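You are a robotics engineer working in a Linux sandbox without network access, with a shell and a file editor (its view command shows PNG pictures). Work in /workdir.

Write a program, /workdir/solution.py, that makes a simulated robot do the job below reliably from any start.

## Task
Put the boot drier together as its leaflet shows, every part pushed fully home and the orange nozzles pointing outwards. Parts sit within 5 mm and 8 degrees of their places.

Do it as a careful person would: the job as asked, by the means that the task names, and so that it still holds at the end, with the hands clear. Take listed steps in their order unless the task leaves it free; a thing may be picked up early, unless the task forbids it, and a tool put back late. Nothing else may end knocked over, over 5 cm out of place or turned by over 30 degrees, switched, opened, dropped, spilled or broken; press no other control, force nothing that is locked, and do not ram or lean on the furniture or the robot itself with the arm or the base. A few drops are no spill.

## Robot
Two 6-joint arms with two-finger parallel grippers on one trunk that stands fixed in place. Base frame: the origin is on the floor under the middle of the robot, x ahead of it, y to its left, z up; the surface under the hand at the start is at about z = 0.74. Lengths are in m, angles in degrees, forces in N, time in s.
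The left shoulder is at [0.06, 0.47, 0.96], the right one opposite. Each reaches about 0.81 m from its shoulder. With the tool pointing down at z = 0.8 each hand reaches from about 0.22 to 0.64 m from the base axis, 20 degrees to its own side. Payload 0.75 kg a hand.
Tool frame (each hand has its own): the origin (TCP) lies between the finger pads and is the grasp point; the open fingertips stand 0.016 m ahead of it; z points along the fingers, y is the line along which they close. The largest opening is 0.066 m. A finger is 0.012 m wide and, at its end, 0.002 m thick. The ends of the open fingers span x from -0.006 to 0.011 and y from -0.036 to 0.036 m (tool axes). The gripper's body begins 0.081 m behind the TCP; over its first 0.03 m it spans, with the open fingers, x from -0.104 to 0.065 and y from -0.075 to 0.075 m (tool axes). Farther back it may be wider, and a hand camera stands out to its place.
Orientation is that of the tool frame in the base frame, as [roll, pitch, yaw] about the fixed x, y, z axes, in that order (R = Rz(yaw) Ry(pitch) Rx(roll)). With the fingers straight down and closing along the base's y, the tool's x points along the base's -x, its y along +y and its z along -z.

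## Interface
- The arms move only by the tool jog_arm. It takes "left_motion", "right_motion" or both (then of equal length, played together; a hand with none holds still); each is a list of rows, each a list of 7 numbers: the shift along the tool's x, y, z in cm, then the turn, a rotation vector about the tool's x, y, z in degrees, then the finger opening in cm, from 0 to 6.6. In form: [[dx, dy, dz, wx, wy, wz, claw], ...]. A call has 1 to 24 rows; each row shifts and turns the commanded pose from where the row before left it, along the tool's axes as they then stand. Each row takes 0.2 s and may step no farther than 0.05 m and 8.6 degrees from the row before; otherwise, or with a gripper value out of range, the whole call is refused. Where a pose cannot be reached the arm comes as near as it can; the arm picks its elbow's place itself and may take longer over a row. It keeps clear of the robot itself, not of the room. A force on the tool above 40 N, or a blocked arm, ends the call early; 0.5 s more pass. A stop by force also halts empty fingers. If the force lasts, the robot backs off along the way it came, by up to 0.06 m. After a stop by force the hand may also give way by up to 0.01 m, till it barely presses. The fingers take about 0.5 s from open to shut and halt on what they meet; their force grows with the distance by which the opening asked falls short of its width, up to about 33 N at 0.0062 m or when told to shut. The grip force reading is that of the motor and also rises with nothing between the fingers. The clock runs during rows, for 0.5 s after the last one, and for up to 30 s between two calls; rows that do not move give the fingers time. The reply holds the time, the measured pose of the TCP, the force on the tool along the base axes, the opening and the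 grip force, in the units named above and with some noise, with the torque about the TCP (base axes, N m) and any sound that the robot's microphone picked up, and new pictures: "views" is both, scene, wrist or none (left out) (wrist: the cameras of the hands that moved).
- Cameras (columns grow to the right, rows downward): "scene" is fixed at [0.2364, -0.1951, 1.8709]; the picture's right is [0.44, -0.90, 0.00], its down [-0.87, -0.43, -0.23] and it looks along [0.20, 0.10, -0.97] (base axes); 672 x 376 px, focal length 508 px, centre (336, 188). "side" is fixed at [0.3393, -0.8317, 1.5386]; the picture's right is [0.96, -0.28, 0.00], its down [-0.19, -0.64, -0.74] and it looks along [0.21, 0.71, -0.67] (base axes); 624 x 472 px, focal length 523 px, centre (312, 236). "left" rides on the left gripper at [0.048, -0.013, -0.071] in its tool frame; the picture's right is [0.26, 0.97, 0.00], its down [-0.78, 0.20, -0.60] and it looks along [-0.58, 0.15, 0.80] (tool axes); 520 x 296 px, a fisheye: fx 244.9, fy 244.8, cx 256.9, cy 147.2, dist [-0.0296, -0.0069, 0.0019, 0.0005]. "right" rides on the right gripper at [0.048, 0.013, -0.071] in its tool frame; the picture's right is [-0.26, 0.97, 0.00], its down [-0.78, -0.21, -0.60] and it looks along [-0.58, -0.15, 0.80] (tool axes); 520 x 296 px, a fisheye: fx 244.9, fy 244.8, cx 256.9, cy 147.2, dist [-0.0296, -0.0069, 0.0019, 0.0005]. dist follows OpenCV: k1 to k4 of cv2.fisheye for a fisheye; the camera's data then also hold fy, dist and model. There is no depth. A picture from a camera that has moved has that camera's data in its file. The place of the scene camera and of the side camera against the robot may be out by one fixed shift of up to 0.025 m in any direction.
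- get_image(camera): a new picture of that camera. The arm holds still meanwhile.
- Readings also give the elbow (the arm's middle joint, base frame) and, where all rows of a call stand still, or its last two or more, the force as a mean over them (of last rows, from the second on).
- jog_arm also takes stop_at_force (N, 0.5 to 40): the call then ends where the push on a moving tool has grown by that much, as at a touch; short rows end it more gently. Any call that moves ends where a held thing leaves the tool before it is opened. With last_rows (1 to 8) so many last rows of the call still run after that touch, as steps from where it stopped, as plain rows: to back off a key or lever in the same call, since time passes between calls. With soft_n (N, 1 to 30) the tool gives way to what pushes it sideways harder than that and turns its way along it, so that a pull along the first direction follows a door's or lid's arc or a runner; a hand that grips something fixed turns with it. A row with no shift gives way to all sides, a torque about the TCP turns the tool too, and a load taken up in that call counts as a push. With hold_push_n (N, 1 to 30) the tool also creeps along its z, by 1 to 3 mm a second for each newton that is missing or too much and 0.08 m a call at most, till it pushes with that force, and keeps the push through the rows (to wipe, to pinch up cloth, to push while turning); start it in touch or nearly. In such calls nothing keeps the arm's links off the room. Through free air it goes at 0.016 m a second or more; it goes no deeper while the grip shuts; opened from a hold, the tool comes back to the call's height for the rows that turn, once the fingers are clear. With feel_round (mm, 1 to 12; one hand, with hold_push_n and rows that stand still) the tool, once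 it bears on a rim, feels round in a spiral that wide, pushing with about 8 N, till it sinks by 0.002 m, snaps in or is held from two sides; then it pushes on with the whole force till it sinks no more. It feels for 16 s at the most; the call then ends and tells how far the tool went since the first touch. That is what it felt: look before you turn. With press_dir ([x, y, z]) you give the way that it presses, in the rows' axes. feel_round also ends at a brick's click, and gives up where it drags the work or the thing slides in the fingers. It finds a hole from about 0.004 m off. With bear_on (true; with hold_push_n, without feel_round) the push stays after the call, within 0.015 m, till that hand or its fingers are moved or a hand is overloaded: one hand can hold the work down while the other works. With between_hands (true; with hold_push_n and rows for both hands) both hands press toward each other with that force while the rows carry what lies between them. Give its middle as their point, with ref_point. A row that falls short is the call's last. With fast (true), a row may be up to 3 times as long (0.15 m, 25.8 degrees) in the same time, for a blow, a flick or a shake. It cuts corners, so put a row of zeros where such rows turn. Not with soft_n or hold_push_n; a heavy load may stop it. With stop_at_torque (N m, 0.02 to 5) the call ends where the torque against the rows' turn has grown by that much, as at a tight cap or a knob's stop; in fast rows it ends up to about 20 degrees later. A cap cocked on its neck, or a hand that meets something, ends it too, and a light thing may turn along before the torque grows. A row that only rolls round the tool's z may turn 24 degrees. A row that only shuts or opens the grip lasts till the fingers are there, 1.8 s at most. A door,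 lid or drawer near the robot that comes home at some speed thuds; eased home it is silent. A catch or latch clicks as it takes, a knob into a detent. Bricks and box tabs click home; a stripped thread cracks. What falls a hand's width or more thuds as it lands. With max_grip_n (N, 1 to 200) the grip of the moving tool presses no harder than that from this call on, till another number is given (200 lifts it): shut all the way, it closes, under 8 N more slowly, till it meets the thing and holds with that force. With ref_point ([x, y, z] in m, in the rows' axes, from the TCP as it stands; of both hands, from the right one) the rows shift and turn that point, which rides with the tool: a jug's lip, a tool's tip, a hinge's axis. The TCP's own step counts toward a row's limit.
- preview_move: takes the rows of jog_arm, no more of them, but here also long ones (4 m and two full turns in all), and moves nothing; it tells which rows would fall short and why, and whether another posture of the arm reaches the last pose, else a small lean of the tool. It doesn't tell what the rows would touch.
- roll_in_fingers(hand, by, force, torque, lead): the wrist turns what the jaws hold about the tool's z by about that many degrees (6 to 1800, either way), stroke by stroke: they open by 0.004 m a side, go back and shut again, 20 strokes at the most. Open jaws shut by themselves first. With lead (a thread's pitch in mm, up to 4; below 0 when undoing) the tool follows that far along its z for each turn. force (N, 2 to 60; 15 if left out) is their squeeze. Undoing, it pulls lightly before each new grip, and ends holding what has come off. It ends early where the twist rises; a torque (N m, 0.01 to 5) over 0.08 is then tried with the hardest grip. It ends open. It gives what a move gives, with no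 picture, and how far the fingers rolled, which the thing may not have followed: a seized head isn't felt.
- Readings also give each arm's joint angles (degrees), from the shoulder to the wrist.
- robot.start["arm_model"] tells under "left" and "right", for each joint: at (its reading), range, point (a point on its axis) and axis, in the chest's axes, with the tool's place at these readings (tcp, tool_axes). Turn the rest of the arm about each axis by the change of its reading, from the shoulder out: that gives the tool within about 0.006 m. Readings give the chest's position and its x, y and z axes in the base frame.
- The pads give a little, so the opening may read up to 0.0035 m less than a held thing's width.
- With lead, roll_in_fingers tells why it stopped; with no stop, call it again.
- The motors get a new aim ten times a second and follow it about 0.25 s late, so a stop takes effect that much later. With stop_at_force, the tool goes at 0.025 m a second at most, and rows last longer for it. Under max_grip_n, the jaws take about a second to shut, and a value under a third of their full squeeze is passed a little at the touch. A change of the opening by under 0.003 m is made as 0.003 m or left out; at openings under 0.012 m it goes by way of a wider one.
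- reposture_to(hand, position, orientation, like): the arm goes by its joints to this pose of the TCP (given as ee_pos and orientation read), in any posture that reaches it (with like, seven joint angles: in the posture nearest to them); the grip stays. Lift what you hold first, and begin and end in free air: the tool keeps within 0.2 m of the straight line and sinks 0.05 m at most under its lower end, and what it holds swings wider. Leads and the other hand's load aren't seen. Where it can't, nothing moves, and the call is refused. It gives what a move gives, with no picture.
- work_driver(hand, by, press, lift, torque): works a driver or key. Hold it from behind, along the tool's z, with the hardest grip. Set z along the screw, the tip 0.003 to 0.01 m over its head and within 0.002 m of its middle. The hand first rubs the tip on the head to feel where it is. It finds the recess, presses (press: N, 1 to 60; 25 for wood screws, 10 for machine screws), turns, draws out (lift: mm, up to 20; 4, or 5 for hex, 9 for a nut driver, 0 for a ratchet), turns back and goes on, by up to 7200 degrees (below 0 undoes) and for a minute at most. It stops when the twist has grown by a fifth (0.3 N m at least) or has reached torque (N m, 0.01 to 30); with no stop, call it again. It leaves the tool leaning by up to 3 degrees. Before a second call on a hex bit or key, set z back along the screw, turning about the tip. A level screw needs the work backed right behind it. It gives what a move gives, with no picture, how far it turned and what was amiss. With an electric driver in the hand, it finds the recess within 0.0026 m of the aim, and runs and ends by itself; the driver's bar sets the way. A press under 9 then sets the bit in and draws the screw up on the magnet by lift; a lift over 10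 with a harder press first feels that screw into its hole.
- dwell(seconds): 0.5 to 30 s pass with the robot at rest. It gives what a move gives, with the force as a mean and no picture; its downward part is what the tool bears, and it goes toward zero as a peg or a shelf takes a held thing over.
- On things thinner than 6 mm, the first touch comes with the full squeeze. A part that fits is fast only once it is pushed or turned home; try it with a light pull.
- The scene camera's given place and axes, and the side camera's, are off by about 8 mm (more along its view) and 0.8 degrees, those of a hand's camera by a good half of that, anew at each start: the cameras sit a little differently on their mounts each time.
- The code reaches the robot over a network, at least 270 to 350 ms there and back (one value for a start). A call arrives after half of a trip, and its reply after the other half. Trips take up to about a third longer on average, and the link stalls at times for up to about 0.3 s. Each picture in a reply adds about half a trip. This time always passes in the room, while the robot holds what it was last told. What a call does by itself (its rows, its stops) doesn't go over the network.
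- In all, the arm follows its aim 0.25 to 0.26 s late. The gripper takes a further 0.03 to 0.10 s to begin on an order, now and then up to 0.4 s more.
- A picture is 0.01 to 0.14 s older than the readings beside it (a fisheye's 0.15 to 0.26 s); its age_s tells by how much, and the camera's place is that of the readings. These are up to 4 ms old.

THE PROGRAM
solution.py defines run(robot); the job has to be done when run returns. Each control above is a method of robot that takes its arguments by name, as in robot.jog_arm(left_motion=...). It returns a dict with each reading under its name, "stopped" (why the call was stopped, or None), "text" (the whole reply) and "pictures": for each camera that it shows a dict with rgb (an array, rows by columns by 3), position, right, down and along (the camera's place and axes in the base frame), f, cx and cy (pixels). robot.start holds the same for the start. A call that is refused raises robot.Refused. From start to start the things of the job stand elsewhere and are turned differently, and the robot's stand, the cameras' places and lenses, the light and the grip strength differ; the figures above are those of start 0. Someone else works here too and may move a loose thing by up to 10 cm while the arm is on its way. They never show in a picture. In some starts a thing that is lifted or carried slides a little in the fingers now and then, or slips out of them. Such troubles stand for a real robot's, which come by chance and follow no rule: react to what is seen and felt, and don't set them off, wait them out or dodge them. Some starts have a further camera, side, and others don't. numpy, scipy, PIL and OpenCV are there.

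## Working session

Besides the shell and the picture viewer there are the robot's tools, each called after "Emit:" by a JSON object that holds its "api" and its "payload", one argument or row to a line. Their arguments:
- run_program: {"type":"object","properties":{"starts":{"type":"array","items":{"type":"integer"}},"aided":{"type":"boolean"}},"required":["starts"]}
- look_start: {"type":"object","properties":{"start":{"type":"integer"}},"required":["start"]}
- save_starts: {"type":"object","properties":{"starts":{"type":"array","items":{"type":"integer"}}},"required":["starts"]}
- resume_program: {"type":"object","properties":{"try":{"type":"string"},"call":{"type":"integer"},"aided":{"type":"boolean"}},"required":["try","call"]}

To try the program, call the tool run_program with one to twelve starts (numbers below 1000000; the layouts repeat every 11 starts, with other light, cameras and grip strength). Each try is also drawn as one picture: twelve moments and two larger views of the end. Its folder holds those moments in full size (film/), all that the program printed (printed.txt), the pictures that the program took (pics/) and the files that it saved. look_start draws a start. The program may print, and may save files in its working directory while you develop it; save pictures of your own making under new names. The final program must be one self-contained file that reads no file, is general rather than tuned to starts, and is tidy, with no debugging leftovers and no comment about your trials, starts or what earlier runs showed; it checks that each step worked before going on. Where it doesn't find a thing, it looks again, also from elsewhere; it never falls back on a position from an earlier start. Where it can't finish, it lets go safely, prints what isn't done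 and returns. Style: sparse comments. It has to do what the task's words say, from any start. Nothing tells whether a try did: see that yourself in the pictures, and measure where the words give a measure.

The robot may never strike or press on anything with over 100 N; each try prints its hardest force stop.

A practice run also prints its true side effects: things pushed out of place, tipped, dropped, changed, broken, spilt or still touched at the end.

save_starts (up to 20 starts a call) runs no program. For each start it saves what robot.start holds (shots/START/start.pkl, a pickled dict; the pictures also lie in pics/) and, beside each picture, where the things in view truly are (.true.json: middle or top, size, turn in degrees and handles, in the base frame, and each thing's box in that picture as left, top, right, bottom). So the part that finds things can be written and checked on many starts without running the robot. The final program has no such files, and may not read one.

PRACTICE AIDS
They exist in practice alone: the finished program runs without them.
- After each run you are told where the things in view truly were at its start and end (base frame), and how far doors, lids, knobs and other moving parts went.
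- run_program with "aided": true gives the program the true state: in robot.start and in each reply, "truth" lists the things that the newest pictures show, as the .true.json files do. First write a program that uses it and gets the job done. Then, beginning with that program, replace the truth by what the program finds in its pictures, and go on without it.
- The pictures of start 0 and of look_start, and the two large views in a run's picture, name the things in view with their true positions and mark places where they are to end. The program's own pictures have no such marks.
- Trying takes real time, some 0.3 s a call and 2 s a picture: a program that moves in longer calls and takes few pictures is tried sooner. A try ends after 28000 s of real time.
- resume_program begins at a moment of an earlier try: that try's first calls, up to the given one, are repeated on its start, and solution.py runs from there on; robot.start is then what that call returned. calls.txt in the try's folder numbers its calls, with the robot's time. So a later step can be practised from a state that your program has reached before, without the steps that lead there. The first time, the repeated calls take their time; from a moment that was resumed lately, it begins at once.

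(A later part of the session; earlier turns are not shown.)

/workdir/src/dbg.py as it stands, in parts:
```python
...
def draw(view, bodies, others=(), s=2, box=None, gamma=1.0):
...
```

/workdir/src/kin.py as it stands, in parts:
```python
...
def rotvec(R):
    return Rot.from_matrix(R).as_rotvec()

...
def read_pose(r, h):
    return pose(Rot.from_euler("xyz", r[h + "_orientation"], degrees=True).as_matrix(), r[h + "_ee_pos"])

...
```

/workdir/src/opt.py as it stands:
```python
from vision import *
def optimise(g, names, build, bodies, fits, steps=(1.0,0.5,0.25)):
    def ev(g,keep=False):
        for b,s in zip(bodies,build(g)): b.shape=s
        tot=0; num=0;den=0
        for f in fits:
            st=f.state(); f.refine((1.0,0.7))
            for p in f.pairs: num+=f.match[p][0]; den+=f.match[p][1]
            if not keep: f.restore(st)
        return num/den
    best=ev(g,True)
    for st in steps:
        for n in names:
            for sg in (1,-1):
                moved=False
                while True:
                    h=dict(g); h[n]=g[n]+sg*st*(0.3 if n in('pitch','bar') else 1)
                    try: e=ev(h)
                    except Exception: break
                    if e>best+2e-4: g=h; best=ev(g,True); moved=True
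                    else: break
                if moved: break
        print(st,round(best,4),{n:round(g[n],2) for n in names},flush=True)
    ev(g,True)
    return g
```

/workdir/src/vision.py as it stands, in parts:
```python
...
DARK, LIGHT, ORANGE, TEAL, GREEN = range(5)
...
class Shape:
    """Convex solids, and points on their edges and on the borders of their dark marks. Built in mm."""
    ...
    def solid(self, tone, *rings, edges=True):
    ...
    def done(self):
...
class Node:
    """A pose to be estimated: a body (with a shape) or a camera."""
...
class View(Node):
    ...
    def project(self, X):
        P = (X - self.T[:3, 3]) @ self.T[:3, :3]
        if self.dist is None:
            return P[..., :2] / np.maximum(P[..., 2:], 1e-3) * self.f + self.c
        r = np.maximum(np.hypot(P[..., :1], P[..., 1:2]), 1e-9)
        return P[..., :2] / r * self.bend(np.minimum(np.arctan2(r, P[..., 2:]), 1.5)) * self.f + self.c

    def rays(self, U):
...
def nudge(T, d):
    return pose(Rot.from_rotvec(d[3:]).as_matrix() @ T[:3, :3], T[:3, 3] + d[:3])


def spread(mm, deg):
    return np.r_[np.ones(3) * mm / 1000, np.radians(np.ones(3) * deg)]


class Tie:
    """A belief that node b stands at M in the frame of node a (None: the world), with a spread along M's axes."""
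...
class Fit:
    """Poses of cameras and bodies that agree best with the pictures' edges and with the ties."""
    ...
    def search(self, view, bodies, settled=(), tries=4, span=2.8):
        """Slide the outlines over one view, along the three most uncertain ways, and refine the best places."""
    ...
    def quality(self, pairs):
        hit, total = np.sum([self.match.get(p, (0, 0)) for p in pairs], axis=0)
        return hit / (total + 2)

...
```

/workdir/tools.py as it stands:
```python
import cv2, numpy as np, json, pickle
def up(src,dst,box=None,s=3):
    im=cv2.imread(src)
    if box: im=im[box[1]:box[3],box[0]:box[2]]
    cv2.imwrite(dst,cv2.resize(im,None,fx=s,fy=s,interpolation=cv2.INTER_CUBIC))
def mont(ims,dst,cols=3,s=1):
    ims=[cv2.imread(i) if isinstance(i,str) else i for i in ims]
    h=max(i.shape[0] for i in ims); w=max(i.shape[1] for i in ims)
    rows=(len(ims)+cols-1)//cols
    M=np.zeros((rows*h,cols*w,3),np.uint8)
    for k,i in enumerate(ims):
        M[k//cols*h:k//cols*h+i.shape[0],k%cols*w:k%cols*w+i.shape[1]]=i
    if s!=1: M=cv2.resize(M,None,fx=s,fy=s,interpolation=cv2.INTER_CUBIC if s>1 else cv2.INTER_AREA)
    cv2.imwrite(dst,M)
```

Emit:
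{"api": "run_program", "payload": {
  "starts": [6],
  "aided": true
}}

```text
start 6: the program ran to its end; ended at 174 s after 98 calls; force stops 0; side effects: none; picture: runs/005_start6/film.png
truly, at the start (base frame, m): boot drier base middle [0.584, 0.104, 0.777], turned -84.0 degrees; long pipe middle [0.602, 0.396, 0.823], turned -97.0 degrees; short pipe middle [0.512, 0.407, 0.788], turned -97.0 degrees; boot nozzle middle [0.555, -0.104, 0.783], turned -90.0 degrees; glove paddle middle [0.47, -0.108, 0.788], turned -90.0 degrees; long pipe middle [0.591, 0.307, 0.823], turned -97.0 degrees; short pipe middle [0.501, 0.318, 0.788], turned -97.0 degrees; boot nozzle middle [0.47, -0.207, 0.783], turned -147.0 degrees; glove paddle middle [0.473, -0.319, 0.784], turned 97.0 degrees; charcoal filter middle [0.655, -0.16, 0.774], turned -90.0 degrees; yellow t-shirt middle [0.583, -0.451, 0.772], its own corners (two of the hem, then the upper outer ends) [[0.504, -0.455, 0.741], [0.576, -0.447, 0.741], [0.632, -0.549, 0.741], [0.528, -0.374, 0.741]], the middle of its top edge [0.667, -0.473, 0.745], 21% lying open
truly, at the end (base frame, m): boot drier base middle [0.488, 0.131, 0.777], turned -79.0 degrees; long pipe middle [0.601, 0.398, 0.823], turned -97.0 degrees; short pipe middle [0.512, 0.408, 0.788], turned -97.0 degrees; boot nozzle middle [0.555, -0.104, 0.783], turned -90.0 degrees; glove paddle middle [0.47, -0.108, 0.788], turned -90.0 degrees; long pipe middle [0.59, 0.308, 0.823], turned -97.0 degrees; short pipe middle [0.501, 0.319, 0.788], turned -97.0 degrees; boot nozzle middle [0.47, -0.207, 0.783], turned -147.0 degrees; glove paddle middle [0.473, -0.319, 0.784], turned 97.0 degrees; charcoal filter middle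 [0.655, -0.16, 0.774], turned -90.0 degrees; pipe tray middle [0.551, 0.359, 0.746], turned -97.0 degrees; nozzle tray middle [0.565, -0.16, 0.748], turned -90.0 degrees; yellow t-shirt middle [0.583, -0.451, 0.772], its own corners (two of the hem, then the upper outer ends) [[0.504, -0.455, 0.741], [0.576, -0.447, 0.741], [0.632, -0.549, 0.741], [0.528, -0.374, 0.741]], the middle of its top edge [0.667, -0.473, 0.745], 21% lying open
grip left 0.066 0.1
0 left fingers 0.066
grip right 0.066 0.1
1 right fingers 0.066
grip left 0.042 0.1
2 left fingers 0.042
grip right 0.042 0.0
3 right fingers 0.042
grip left 0.0199 0.0
4 left fingers 0.02
grip right 0.0199 0.1
5 right fingers 0.02
grip left 0.0 25.1
6 left fingers 0.0
grip right 0.0 25.1
7 right fingers 0.0
grip left 0.0657 0.0
grip right 0.0658 0.1
8 left right hand 0
9 left right hand 45
10 left right hand 90
11 left right hand 150
12 left right hand -90
13 right boot nozzle
14 right boot nozzle
15 right boot nozzle
16 right boot nozzle
17 right boot nozzle
18 right boot nozzle
19 right boot nozzle
20 right boot nozzle
21 right charcoal filter
22 right charcoal filter
23 right charcoal filter
24 right charcoal filter
25 left above spigot
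26 left at spigot
grip left 0.0349 32.3
27 left gripped
[0.5307, 0.169, 0.8181] [15.1, -8.5, -0.1] 0.0351 [([0.571, 0.111, 0.777], -84.0)]
[0.5089, 0.1752, 0.8183] [14.3, -7.2, -0.6] 0.0351 [([0.552, 0.118, 0.777], -82.0)]
[0.4865, 0.1799, 0.8182] [14.4, -6.7, 1.3] 0.0352 [([0.531, 0.124, 0.777], -81.0)]
[0.4628, 0.1829, 0.8179] [14.0, -3.6, 0.2] 0.0352 [([0.51, 0.128, 0.777], -80.0)]
[0.4388, 0.1847, 0.818] [13.8, -3.8, -0.9] 0.0352 [([0.488, 0.131, 0.777], -79.0)]
28 left dragged
grip left 0.0655 0.1
```

```bash
cd /workdir; cat >> tools.py <<'EOF'
def sheet(run,idx,dst='tmp/a.png',cols=3,s=1,gamma=1):
    L=pickle.load(open(run+'/log.pkl','rb')); out=[]
    for i in idx:
        a=(255*(L[i]['pic']['rgb'][:,:,::-1]/255.)**gamma).astype(np.uint8).copy(); cv2.putText(a,str(i),(5,20),0,0.7,(0,0,255),2); out.append(a)
    mont(out,dst,cols,s)
EOF
python3 -c "
from tools import *
sheet('runs/005_start6',[0,2,4,6,8,9,10,11,12,25,26,27],gamma=0.7)
sheet('runs/005_start6',range(13,25),'tmp/b.png')"
```

```text
(no output)
```

View /workdir/tmp/a.png

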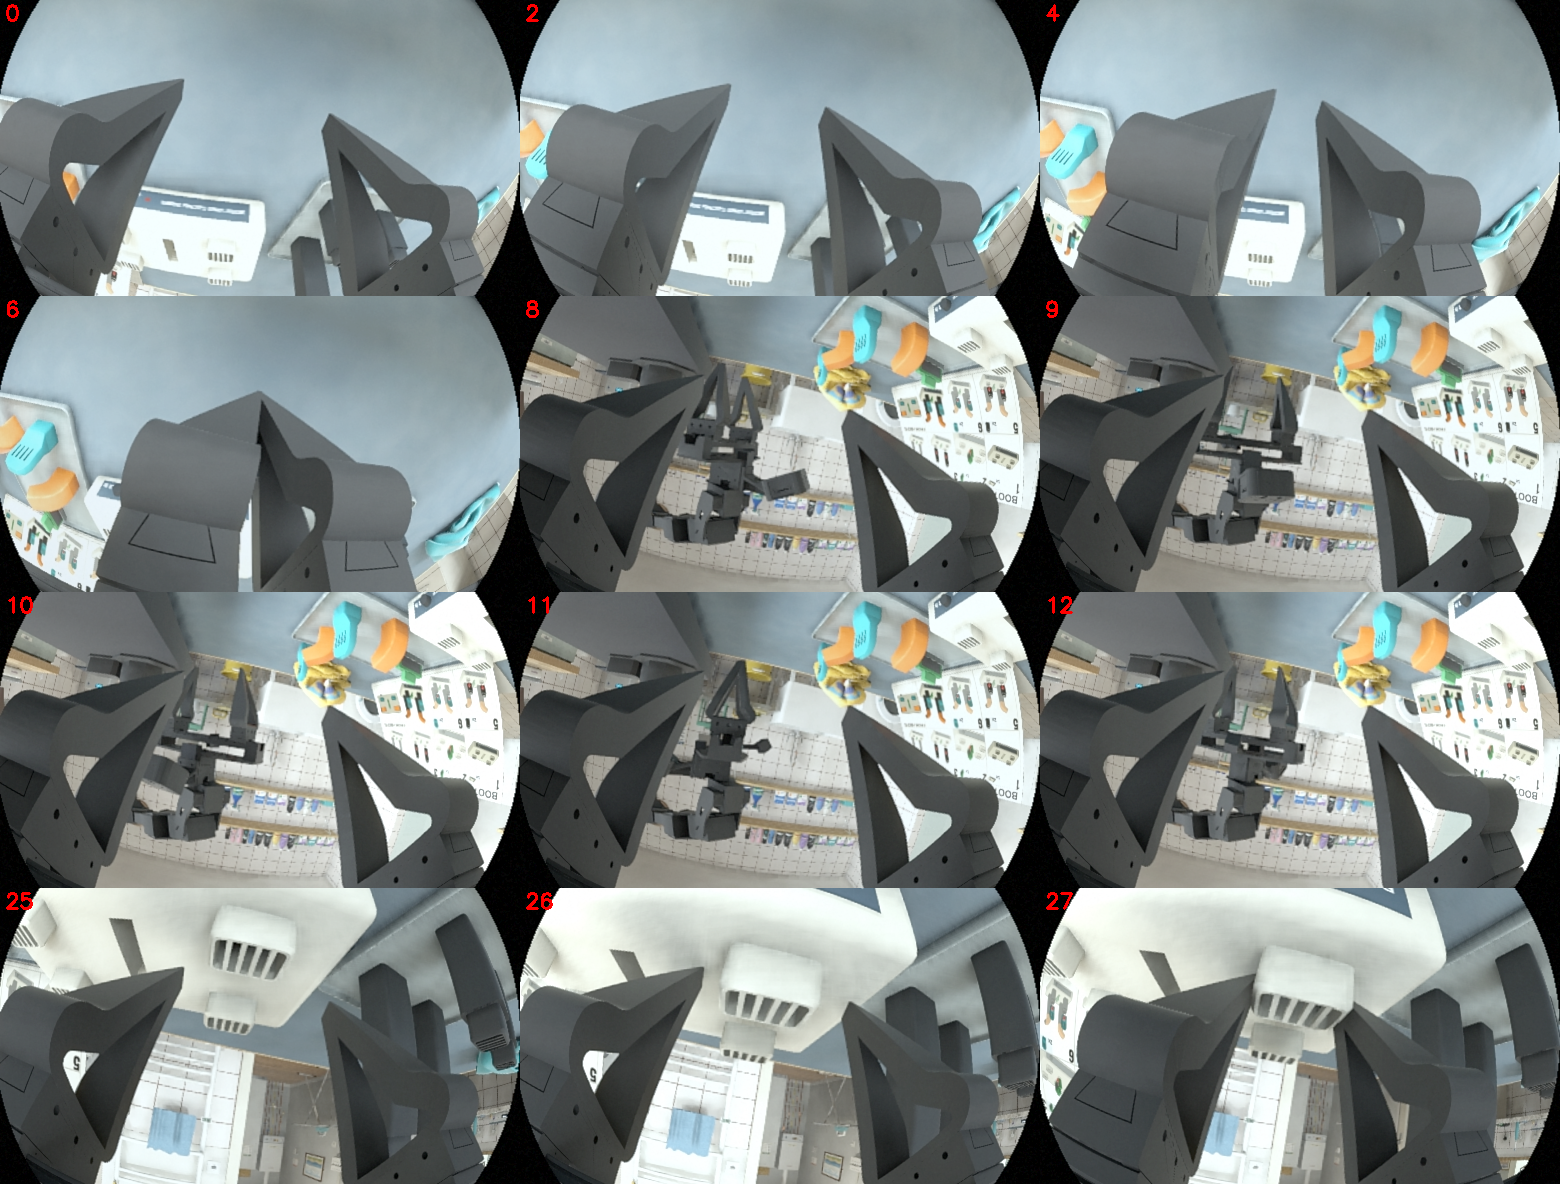

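View /workdir/tmp/b.png

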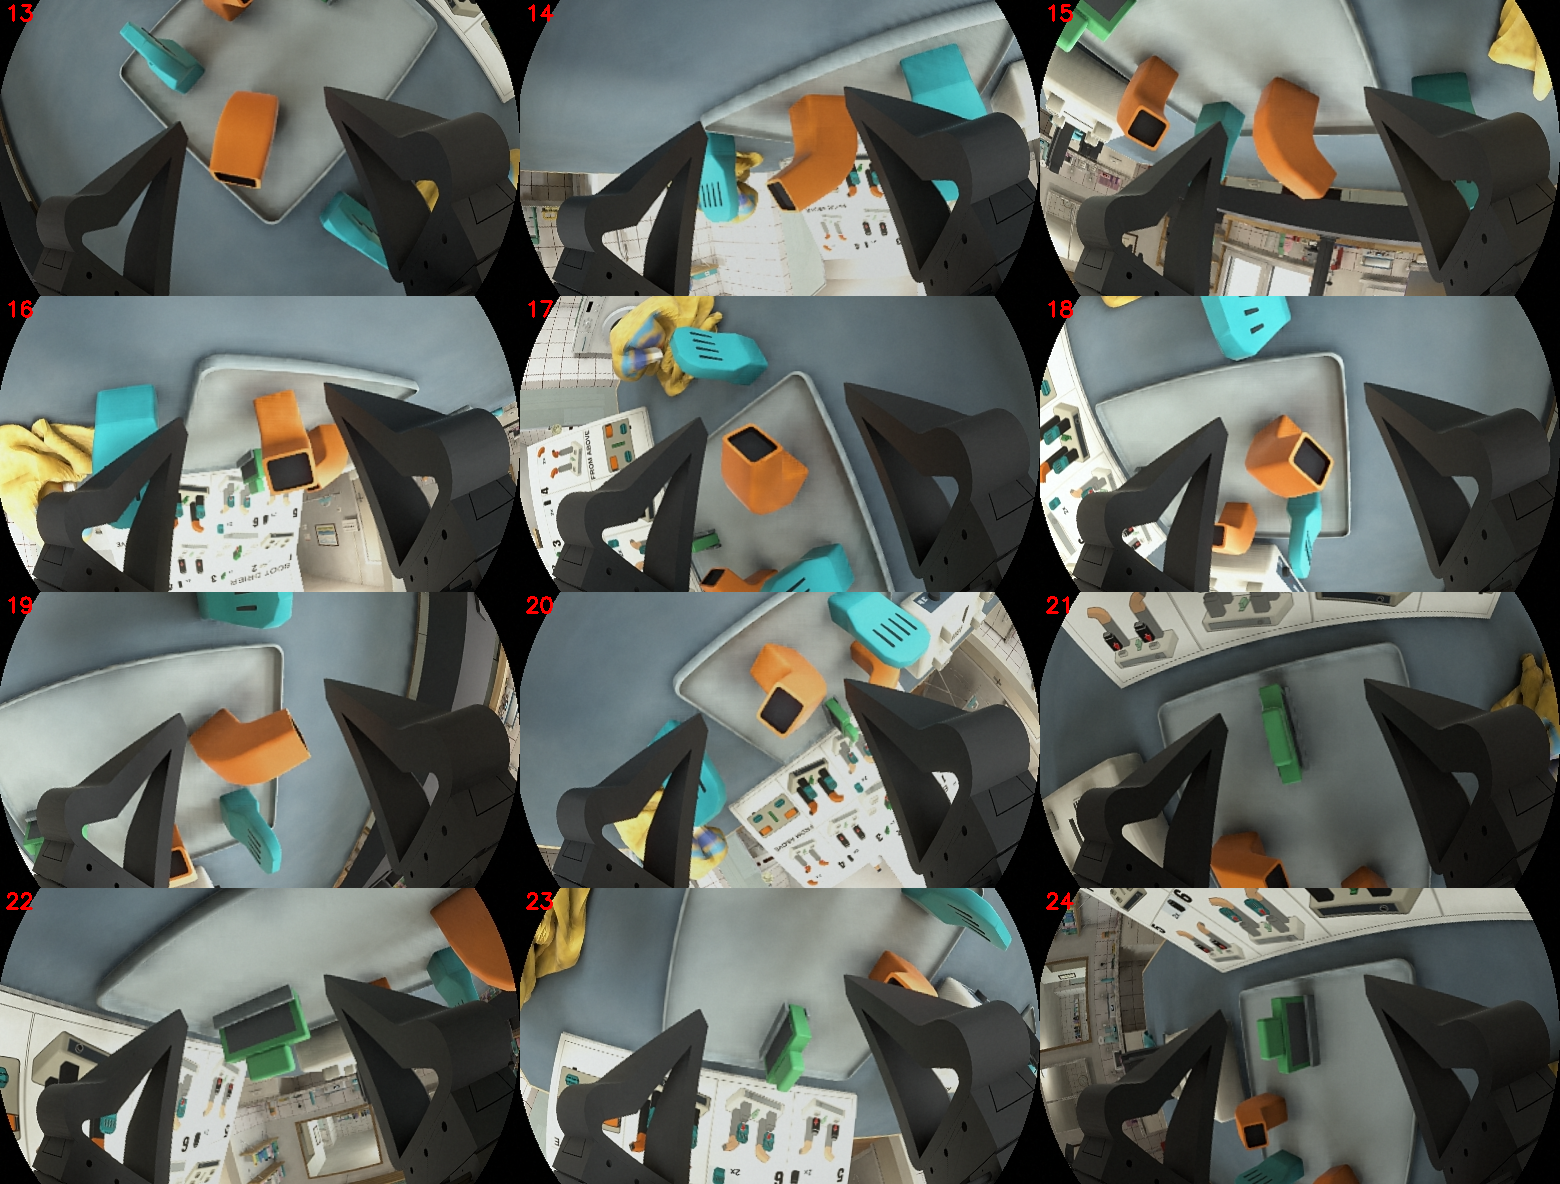

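```bash
cd /workdir
python3 - <<'EOF'
from tools import *
L=pickle.load(open('runs/005_start6/log.pkl','rb'))
def z(i,box,s=3,g=0.55):
    a=(255*(L[i]['pic']['rgb'][box[1]:box[3],box[0]:box[2],::-1]/255.)**g).astype(np.uint8)
    a=cv2.resize(a,None,fx=s,fy=s,interpolation=cv2.INTER_CUBIC)
    for x in range((box[0]+19)//20*20,box[2],20):
        cv2.putText(a,str(x),(int((x-box[0]+.5)*s)-12,12),0,0.4,(0,0,255),1)
        for y in range((box[1]+19)//20*20,box[3],20): cv2.circle(a,(int((x-box[0]+.5)*s),int((y-box[1]+.5)*s)),1,(0,0,255),-1)
    for y in range((box[1]+19)//20*20,box[3],20): cv2.putText(a,str(y),(0,int((y-box[1]+.5)*s)+4),0,0.4,(0,0,255),1)
    return a
mont([z(0,(0,66,500,296)),z(4,(0,66,500,296))],'tmp/a.png',1)
EOF
```

```text
(no output)
```

View /workdir/tmp/a.png

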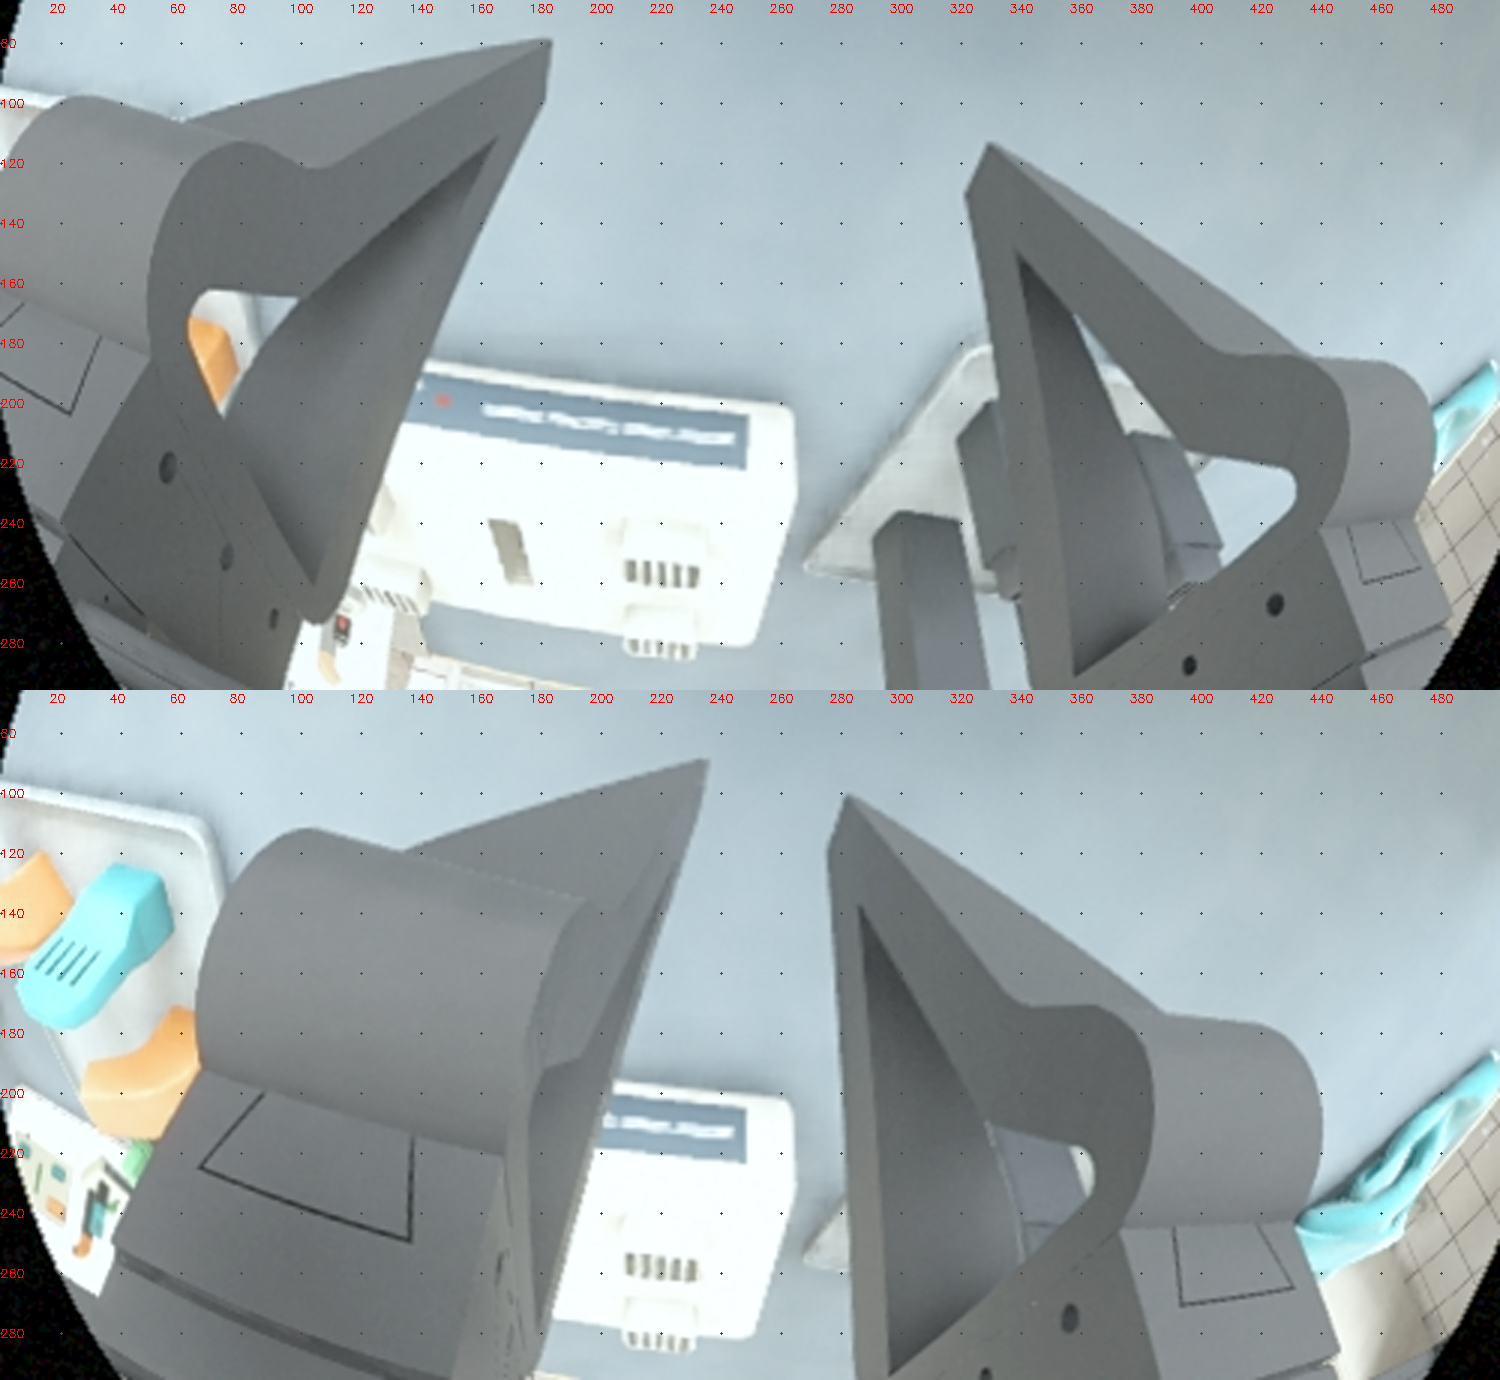

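```bash
cd /workdir; cat > tmp/t3.py <<'EOF'
import sys,pickle,time; sys.path[:0]=['/workdir/src','/workdir']
from models import *; from dbg import *
from scipy.optimize import least_squares
L=pickle.load(open('runs/005_start6/log.pkl','rb'))
v=View(L[0]['pic']); X0=inv(L[0]['T'])@v.T
O={'a':[(-33,182.5,78.5),(33,329.5,113),(-10,235,88.5),(10,282.5,101)],'b':[(-33,181,98.5),(33,321.5,130),(10,275.5,119)],
'c':[(-33,165.5,111),(33,339,151),(10,286.5,138)],'d':[(-33,104.5,261),(33,357.5,290),(10,296,293.5)],
'e':[(-33,55.5,221.5),(33,424.5,267),(10,356.5,275),(-10,166,258)],'f':[(-33,75,251),(33,396,287.5),(10,328,293.5)],
'g':[(-33,50,185),(33,440,241),(-10,167,221),(10,373,245)],'h':[(33,473,238),(-10,66,192),(10,432,243)],'i':[(-33,105,121.5),(33,405,182.5),(10,340,170)],
'k':[(-33,60,106),(-10,133,120)][:0]}
O={k:o for k,o in O.items() if o}
def res(x):
    v.T=nudge(X0,x[:6]); r=list(x[:6]/spread(3,0.5))
    for j,(k,o) in enumerate(O.items()):
        p=x[6+3*j:9+3*j]
        for y,u,w in o: r+=list(v.project(np.array([p[0],y+np.sign(y)*p[1],p[2]])/1000)-[u,w])
    return r
s=least_squares(res,np.r_[np.zeros(6),np.tile([0,0,-10.],len(O))],x_scale='jac')
print(s.x[:3]*1000,np.degrees(s.x[3:6]),np.sqrt(np.mean(s.fun[6:]**2)))
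for j,k in enumerate(O): print(k,s.x[6+3*j:9+3*j].round(1))
res(s.x)
def onplane(y,pts):
    d=v.rays(pts); P=v.T[:3,3]+d*((y/1000-v.T[1,3])/d[:,1])[:,None]; print((P*1000).round(1).tolist())
onplane(-33,[(110,270),(140,185),(105,273),(80,113),(65,119),(52,145),(50,165),(21,240)])
onplane(33,[(343,290),(333,200),(430,184),(445,195),(449,215),(455,280)])
EOF
python3 tmp/t3.py
```

```text
[ 1.97444755e-05  1.66127549e-01 -3.51627880e-06] [-3.07485006e-01 -1.05272628e-07  2.89006997e-01] 0.4374165559566746
a [ 5.7  0.7 25.4]
b [-3.6  0.2 24.5]
c [0.8 1.4 3.7]
d [-19.    6.8 -47.2]
e [  9.4   8.  -53.6]
f [ -2.4   7.8 -53.5]
g [ 16.4   8.1 -50.6]
h [ 17.7  25.9 -51.6]
i [ 16.    6.7 -29.3]
[[-7.7, -33.0, -53.2], [-6.2, -33.0, -26.0], [-5.2, -33.0, -55.2], [29.7, -33.0, -46.5], [30.9, -33.0, -50.0], [29.5, -33.0, -53.6], [27.5, -33.0, -55.1], [24.9, -33.0, -64.9]]
[[-17.8, 33.0, -46.9], [-11.3, 33.0, -12.7], [25.9, 33.0, -41.2], [27.7, 33.0, -46.4], [26.2, 33.0, -50.6], [21.2, 33.0, -63.4]]
```

```bash
cd /workdir; cat >> src/models.py <<'EOF'

FG = dict(x0=-4.0, x1=6.0, t=2.0, y0=0.0, nx=16.0, nyi=6.7, nyo=22.0, fx=-19.0, fyi=6.8, fyo=26.0, cx=17.0, cz=-50.0, cr=9.0, cyi=8.0, cyo=26.0)
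def fingers_shape(w, g=FG):
    S = Shape(2.0)
    for s in (-1, 1):
        def P(pts): return np.array([[x, s * (w / 2 + y), z] for x, y, z in pts])
        S.solid(DARK, P([(x, g['y0'] + y, 16) for x in (g['x0'], g['x1']) for y in (0, g['t'])]),
                P([(g['nx'], g['nyi'], -40), (g['nx'], g['nyo'], -40), (g['fx'], g['fyi'], -56), (g['fx'], g['fyo'], -56), (g['nx'], g['cyi'], -56), (g['nx'], g['cyo'], -56)]))
        t = np.radians(np.arange(0, 360, 20))
        S.solid(DARK, P([(g['cx'] + g['cr'] * np.cos(a), y, g['cz'] + g['cr'] * np.sin(a)) for a in t for y in (g['cyi'], g['cyo'])]))
        S.solid(DARK, P([(x, y, z) for x in (-16, 18) for y in (7, 27) for z in (-57, -85)]), edges=False)
    return S.done()
EOF
cat > tmp/t4.py <<'EOF'
import sys,pickle,time; sys.path[:0]=['/workdir/src','/workdir']
from models import *; from dbg import *; from tools import mont; from opt import *
L=pickle.load(open('runs/005_start6/log.pkl','rb'))
W=[66,42,20,0]; bodies=[Node(np.eye(4),fingers_shape(w)) for w in W]
fits=[];X0=[]
def add(pic,T,b):
    v=View(pic); v.T=inv(T)@v.T; X0.append(v.T.copy())
    f=Fit([Tie(None,v,v.T,spread(4,0.6))],[(v,b)]); f.search(v,[b]); fits.append(f)
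for k in range(6): add(L[k]['pic'],L[k]['T'],bodies[k//2])
for i in range(20):
    st=pickle.load(open(f'shots/{i}/start.pkl','rb'))
    for h in ('left','right'): add(st['pictures'][h],read_pose(st,h),bodies[0])
print(np.round([f.quality(f.pairs) for f in fits],2))
g=optimise(FG,[k for k in FG],lambda g:[fingers_shape(w,g) for w in W[:3]],bodies[:3],fits[:6]+fits[6::4],(2,1,0.5,0.25))
for f in fits: f.search(f.pairs[0][0],[f.pairs[0][1]])
print(np.round([f.quality(f.pairs) for f in fits],2))
D=np.array([np.r_[(f.pairs[0][0].T[:3,3]-X[:3,3])*1000,np.degrees(rotvec(f.pairs[0][0].T[:3,:3]@X[:3,:3].T))] for f,X in zip(fits,X0)])
print(D[:6].round(1)); print(D[6::2].mean(0).round(1),D[7::2].mean(0).round(1),D[6:].std(0).round(1))
mont([draw(fits[i].pairs[0][0],[fits[i].pairs[0][1]],s=2,gamma=0.6,box=(0,60,520,296)) for i in (0,5)],'tmp/a.png',1)
EOF
time python3 tmp/t4.py
```

```text
[0.41 0.46 0.49 0.48 0.46 0.42 0.41 0.47 0.33 0.32 0.31 0.46 0.36 0.38
 0.38 0.33 0.44 0.43 0.43 0.48 0.42 0.32 0.34 0.36 0.49 0.38 0.41 0.37
 0.44 0.33 0.38 0.35 0.44 0.31 0.32 0.31 0.35 0.38 0.34 0.34 0.31 0.44
 0.4  0.42 0.55 0.44]
2 0.7384 {'x0': -6.0, 'x1': 6.0, 't': 0.0, 'y0': 0.0, 'nx': 18.0, 'nyi': 18.7, 'nyo': 26.0, 'fx': -27.0, 'fyi': 6.8, 'fyo': 34.0, 'cx': 17.0, 'cz': -50.0, 'cr': 9.0, 'cyi': 8.0, 'cyo': 26.0}
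1 0.8297 {'x0': -5.0, 'x1': 5.0, 't': 3.0, 'y0': 0.0, 'nx': 18.0, 'nyi': 24.7, 'nyo': 26.0, 'fx': -28.0, 'fyi': 6.8, 'fyo': 34.0, 'cx': 17.0, 'cz': -49.0, 'cr': 9.0, 'cyi': 8.0, 'cyo': 26.0}
0.5 0.8336 {'x0': -5.0, 'x1': 5.0, 't': 2.5, 'y0': 0.0, 'nx': 18.0, 'nyi': 24.7, 'nyo': 26.0, 'fx': -28.0, 'fyi': 6.8, 'fyo': 33.5, 'cx': 17.0, 'cz': -49.5, 'cr': 9.0, 'cyi': 8.0, 'cyo': 26.0}
0.25 0.8362 {'x0': -4.75, 'x1': 5.25, 't': 2.25, 'y0': 0.0, 'nx': 18.0, 'nyi': 24.7, 'nyo': 26.0, 'fx': -28.0, 'fyi': 6.8, 'fyo': 33.5, 'cx': 17.0, 'cz': -49.5, 'cr': 9.0, 'cyi': 8.0, 'cyo': 26.0}
[0.84 0.92 0.87 0.91 0.89 0.88 0.93 0.82 0.9  0.93 0.86 0.91 0.83 0.91
 0.93 0.94 0.87 0.9  0.86 0.9  0.83 0.86 0.83 0.8  0.83 0.91 0.83 0.94
 0.93 0.9  0.9  0.91 0.92 0.83 0.84 0.79 0.88 0.94 0.9  0.95 0.89 0.85
 0.91 0.92 0.86 0.9 ]
[[ 1.6  0.2 -7.  -0.3 -1.4  0.3]
 [ 5.8  2.8 -5.8 -0.2 -1.6 -0.3]
 [ 1.5  0.7 -7.2 -0.3 -1.4  0.3]
 [ 5.5  3.  -5.7 -0.2 -1.4 -0.3]
 [ 1.3  0.9 -7.2 -0.3 -1.3  0.4]
 [ 5.5  3.  -5.7 -0.1 -1.5 -0.3]]
[-1.3 -0.3  0.2 -0.  -1.1  0. ] [ 1.1  0.3 -0.1 -0.  -1.1  0.1] [4.7 3.2 4.8 0.3 0.3 0.3]
real	0m36.417s
user	0m36.146s
sys	0m0.427s
```

View /workdir/tmp/a.png

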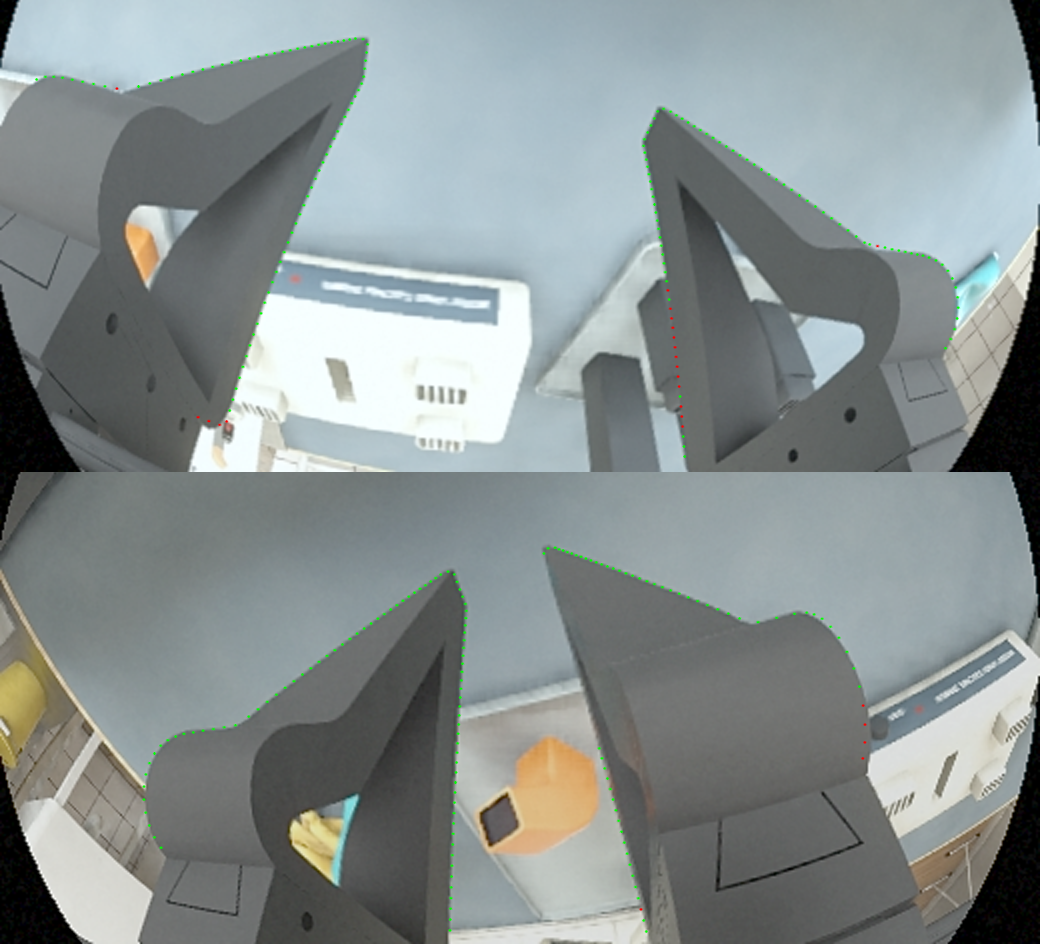

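```bash
cd /workdir; python3 - <<'EOF'
from tools import *
L=pickle.load(open('runs/005_start6/log.pkl','rb')); K=pickle.load(open('runs/004_start3/log.pkl','rb'))
def z(L,i,cx,cy,flip=True,r=65,s=3,g=0.9):
    a=(255*(L[i]['pic']['rgb'][cy-r:cy+r,cx-r:cx+r,::-1]/255.)**g).astype(np.uint8)
    a=cv2.resize(a,None,fx=s,fy=s,interpolation=cv2.INTER_CUBIC)
    return a[::-1,::-1] if flip else a
mont([z(L,14,290,152),z(L,15,255,140),z(L,19,248,152,False),z(L,22,222,145,g=0.7),z(K,1,272,175),z(K,3,258,158),z(K,5,262,165),z(L,24,248,145,g=0.7)],'tmp/a.png',4)
EOF
```

```text
(no output)
```

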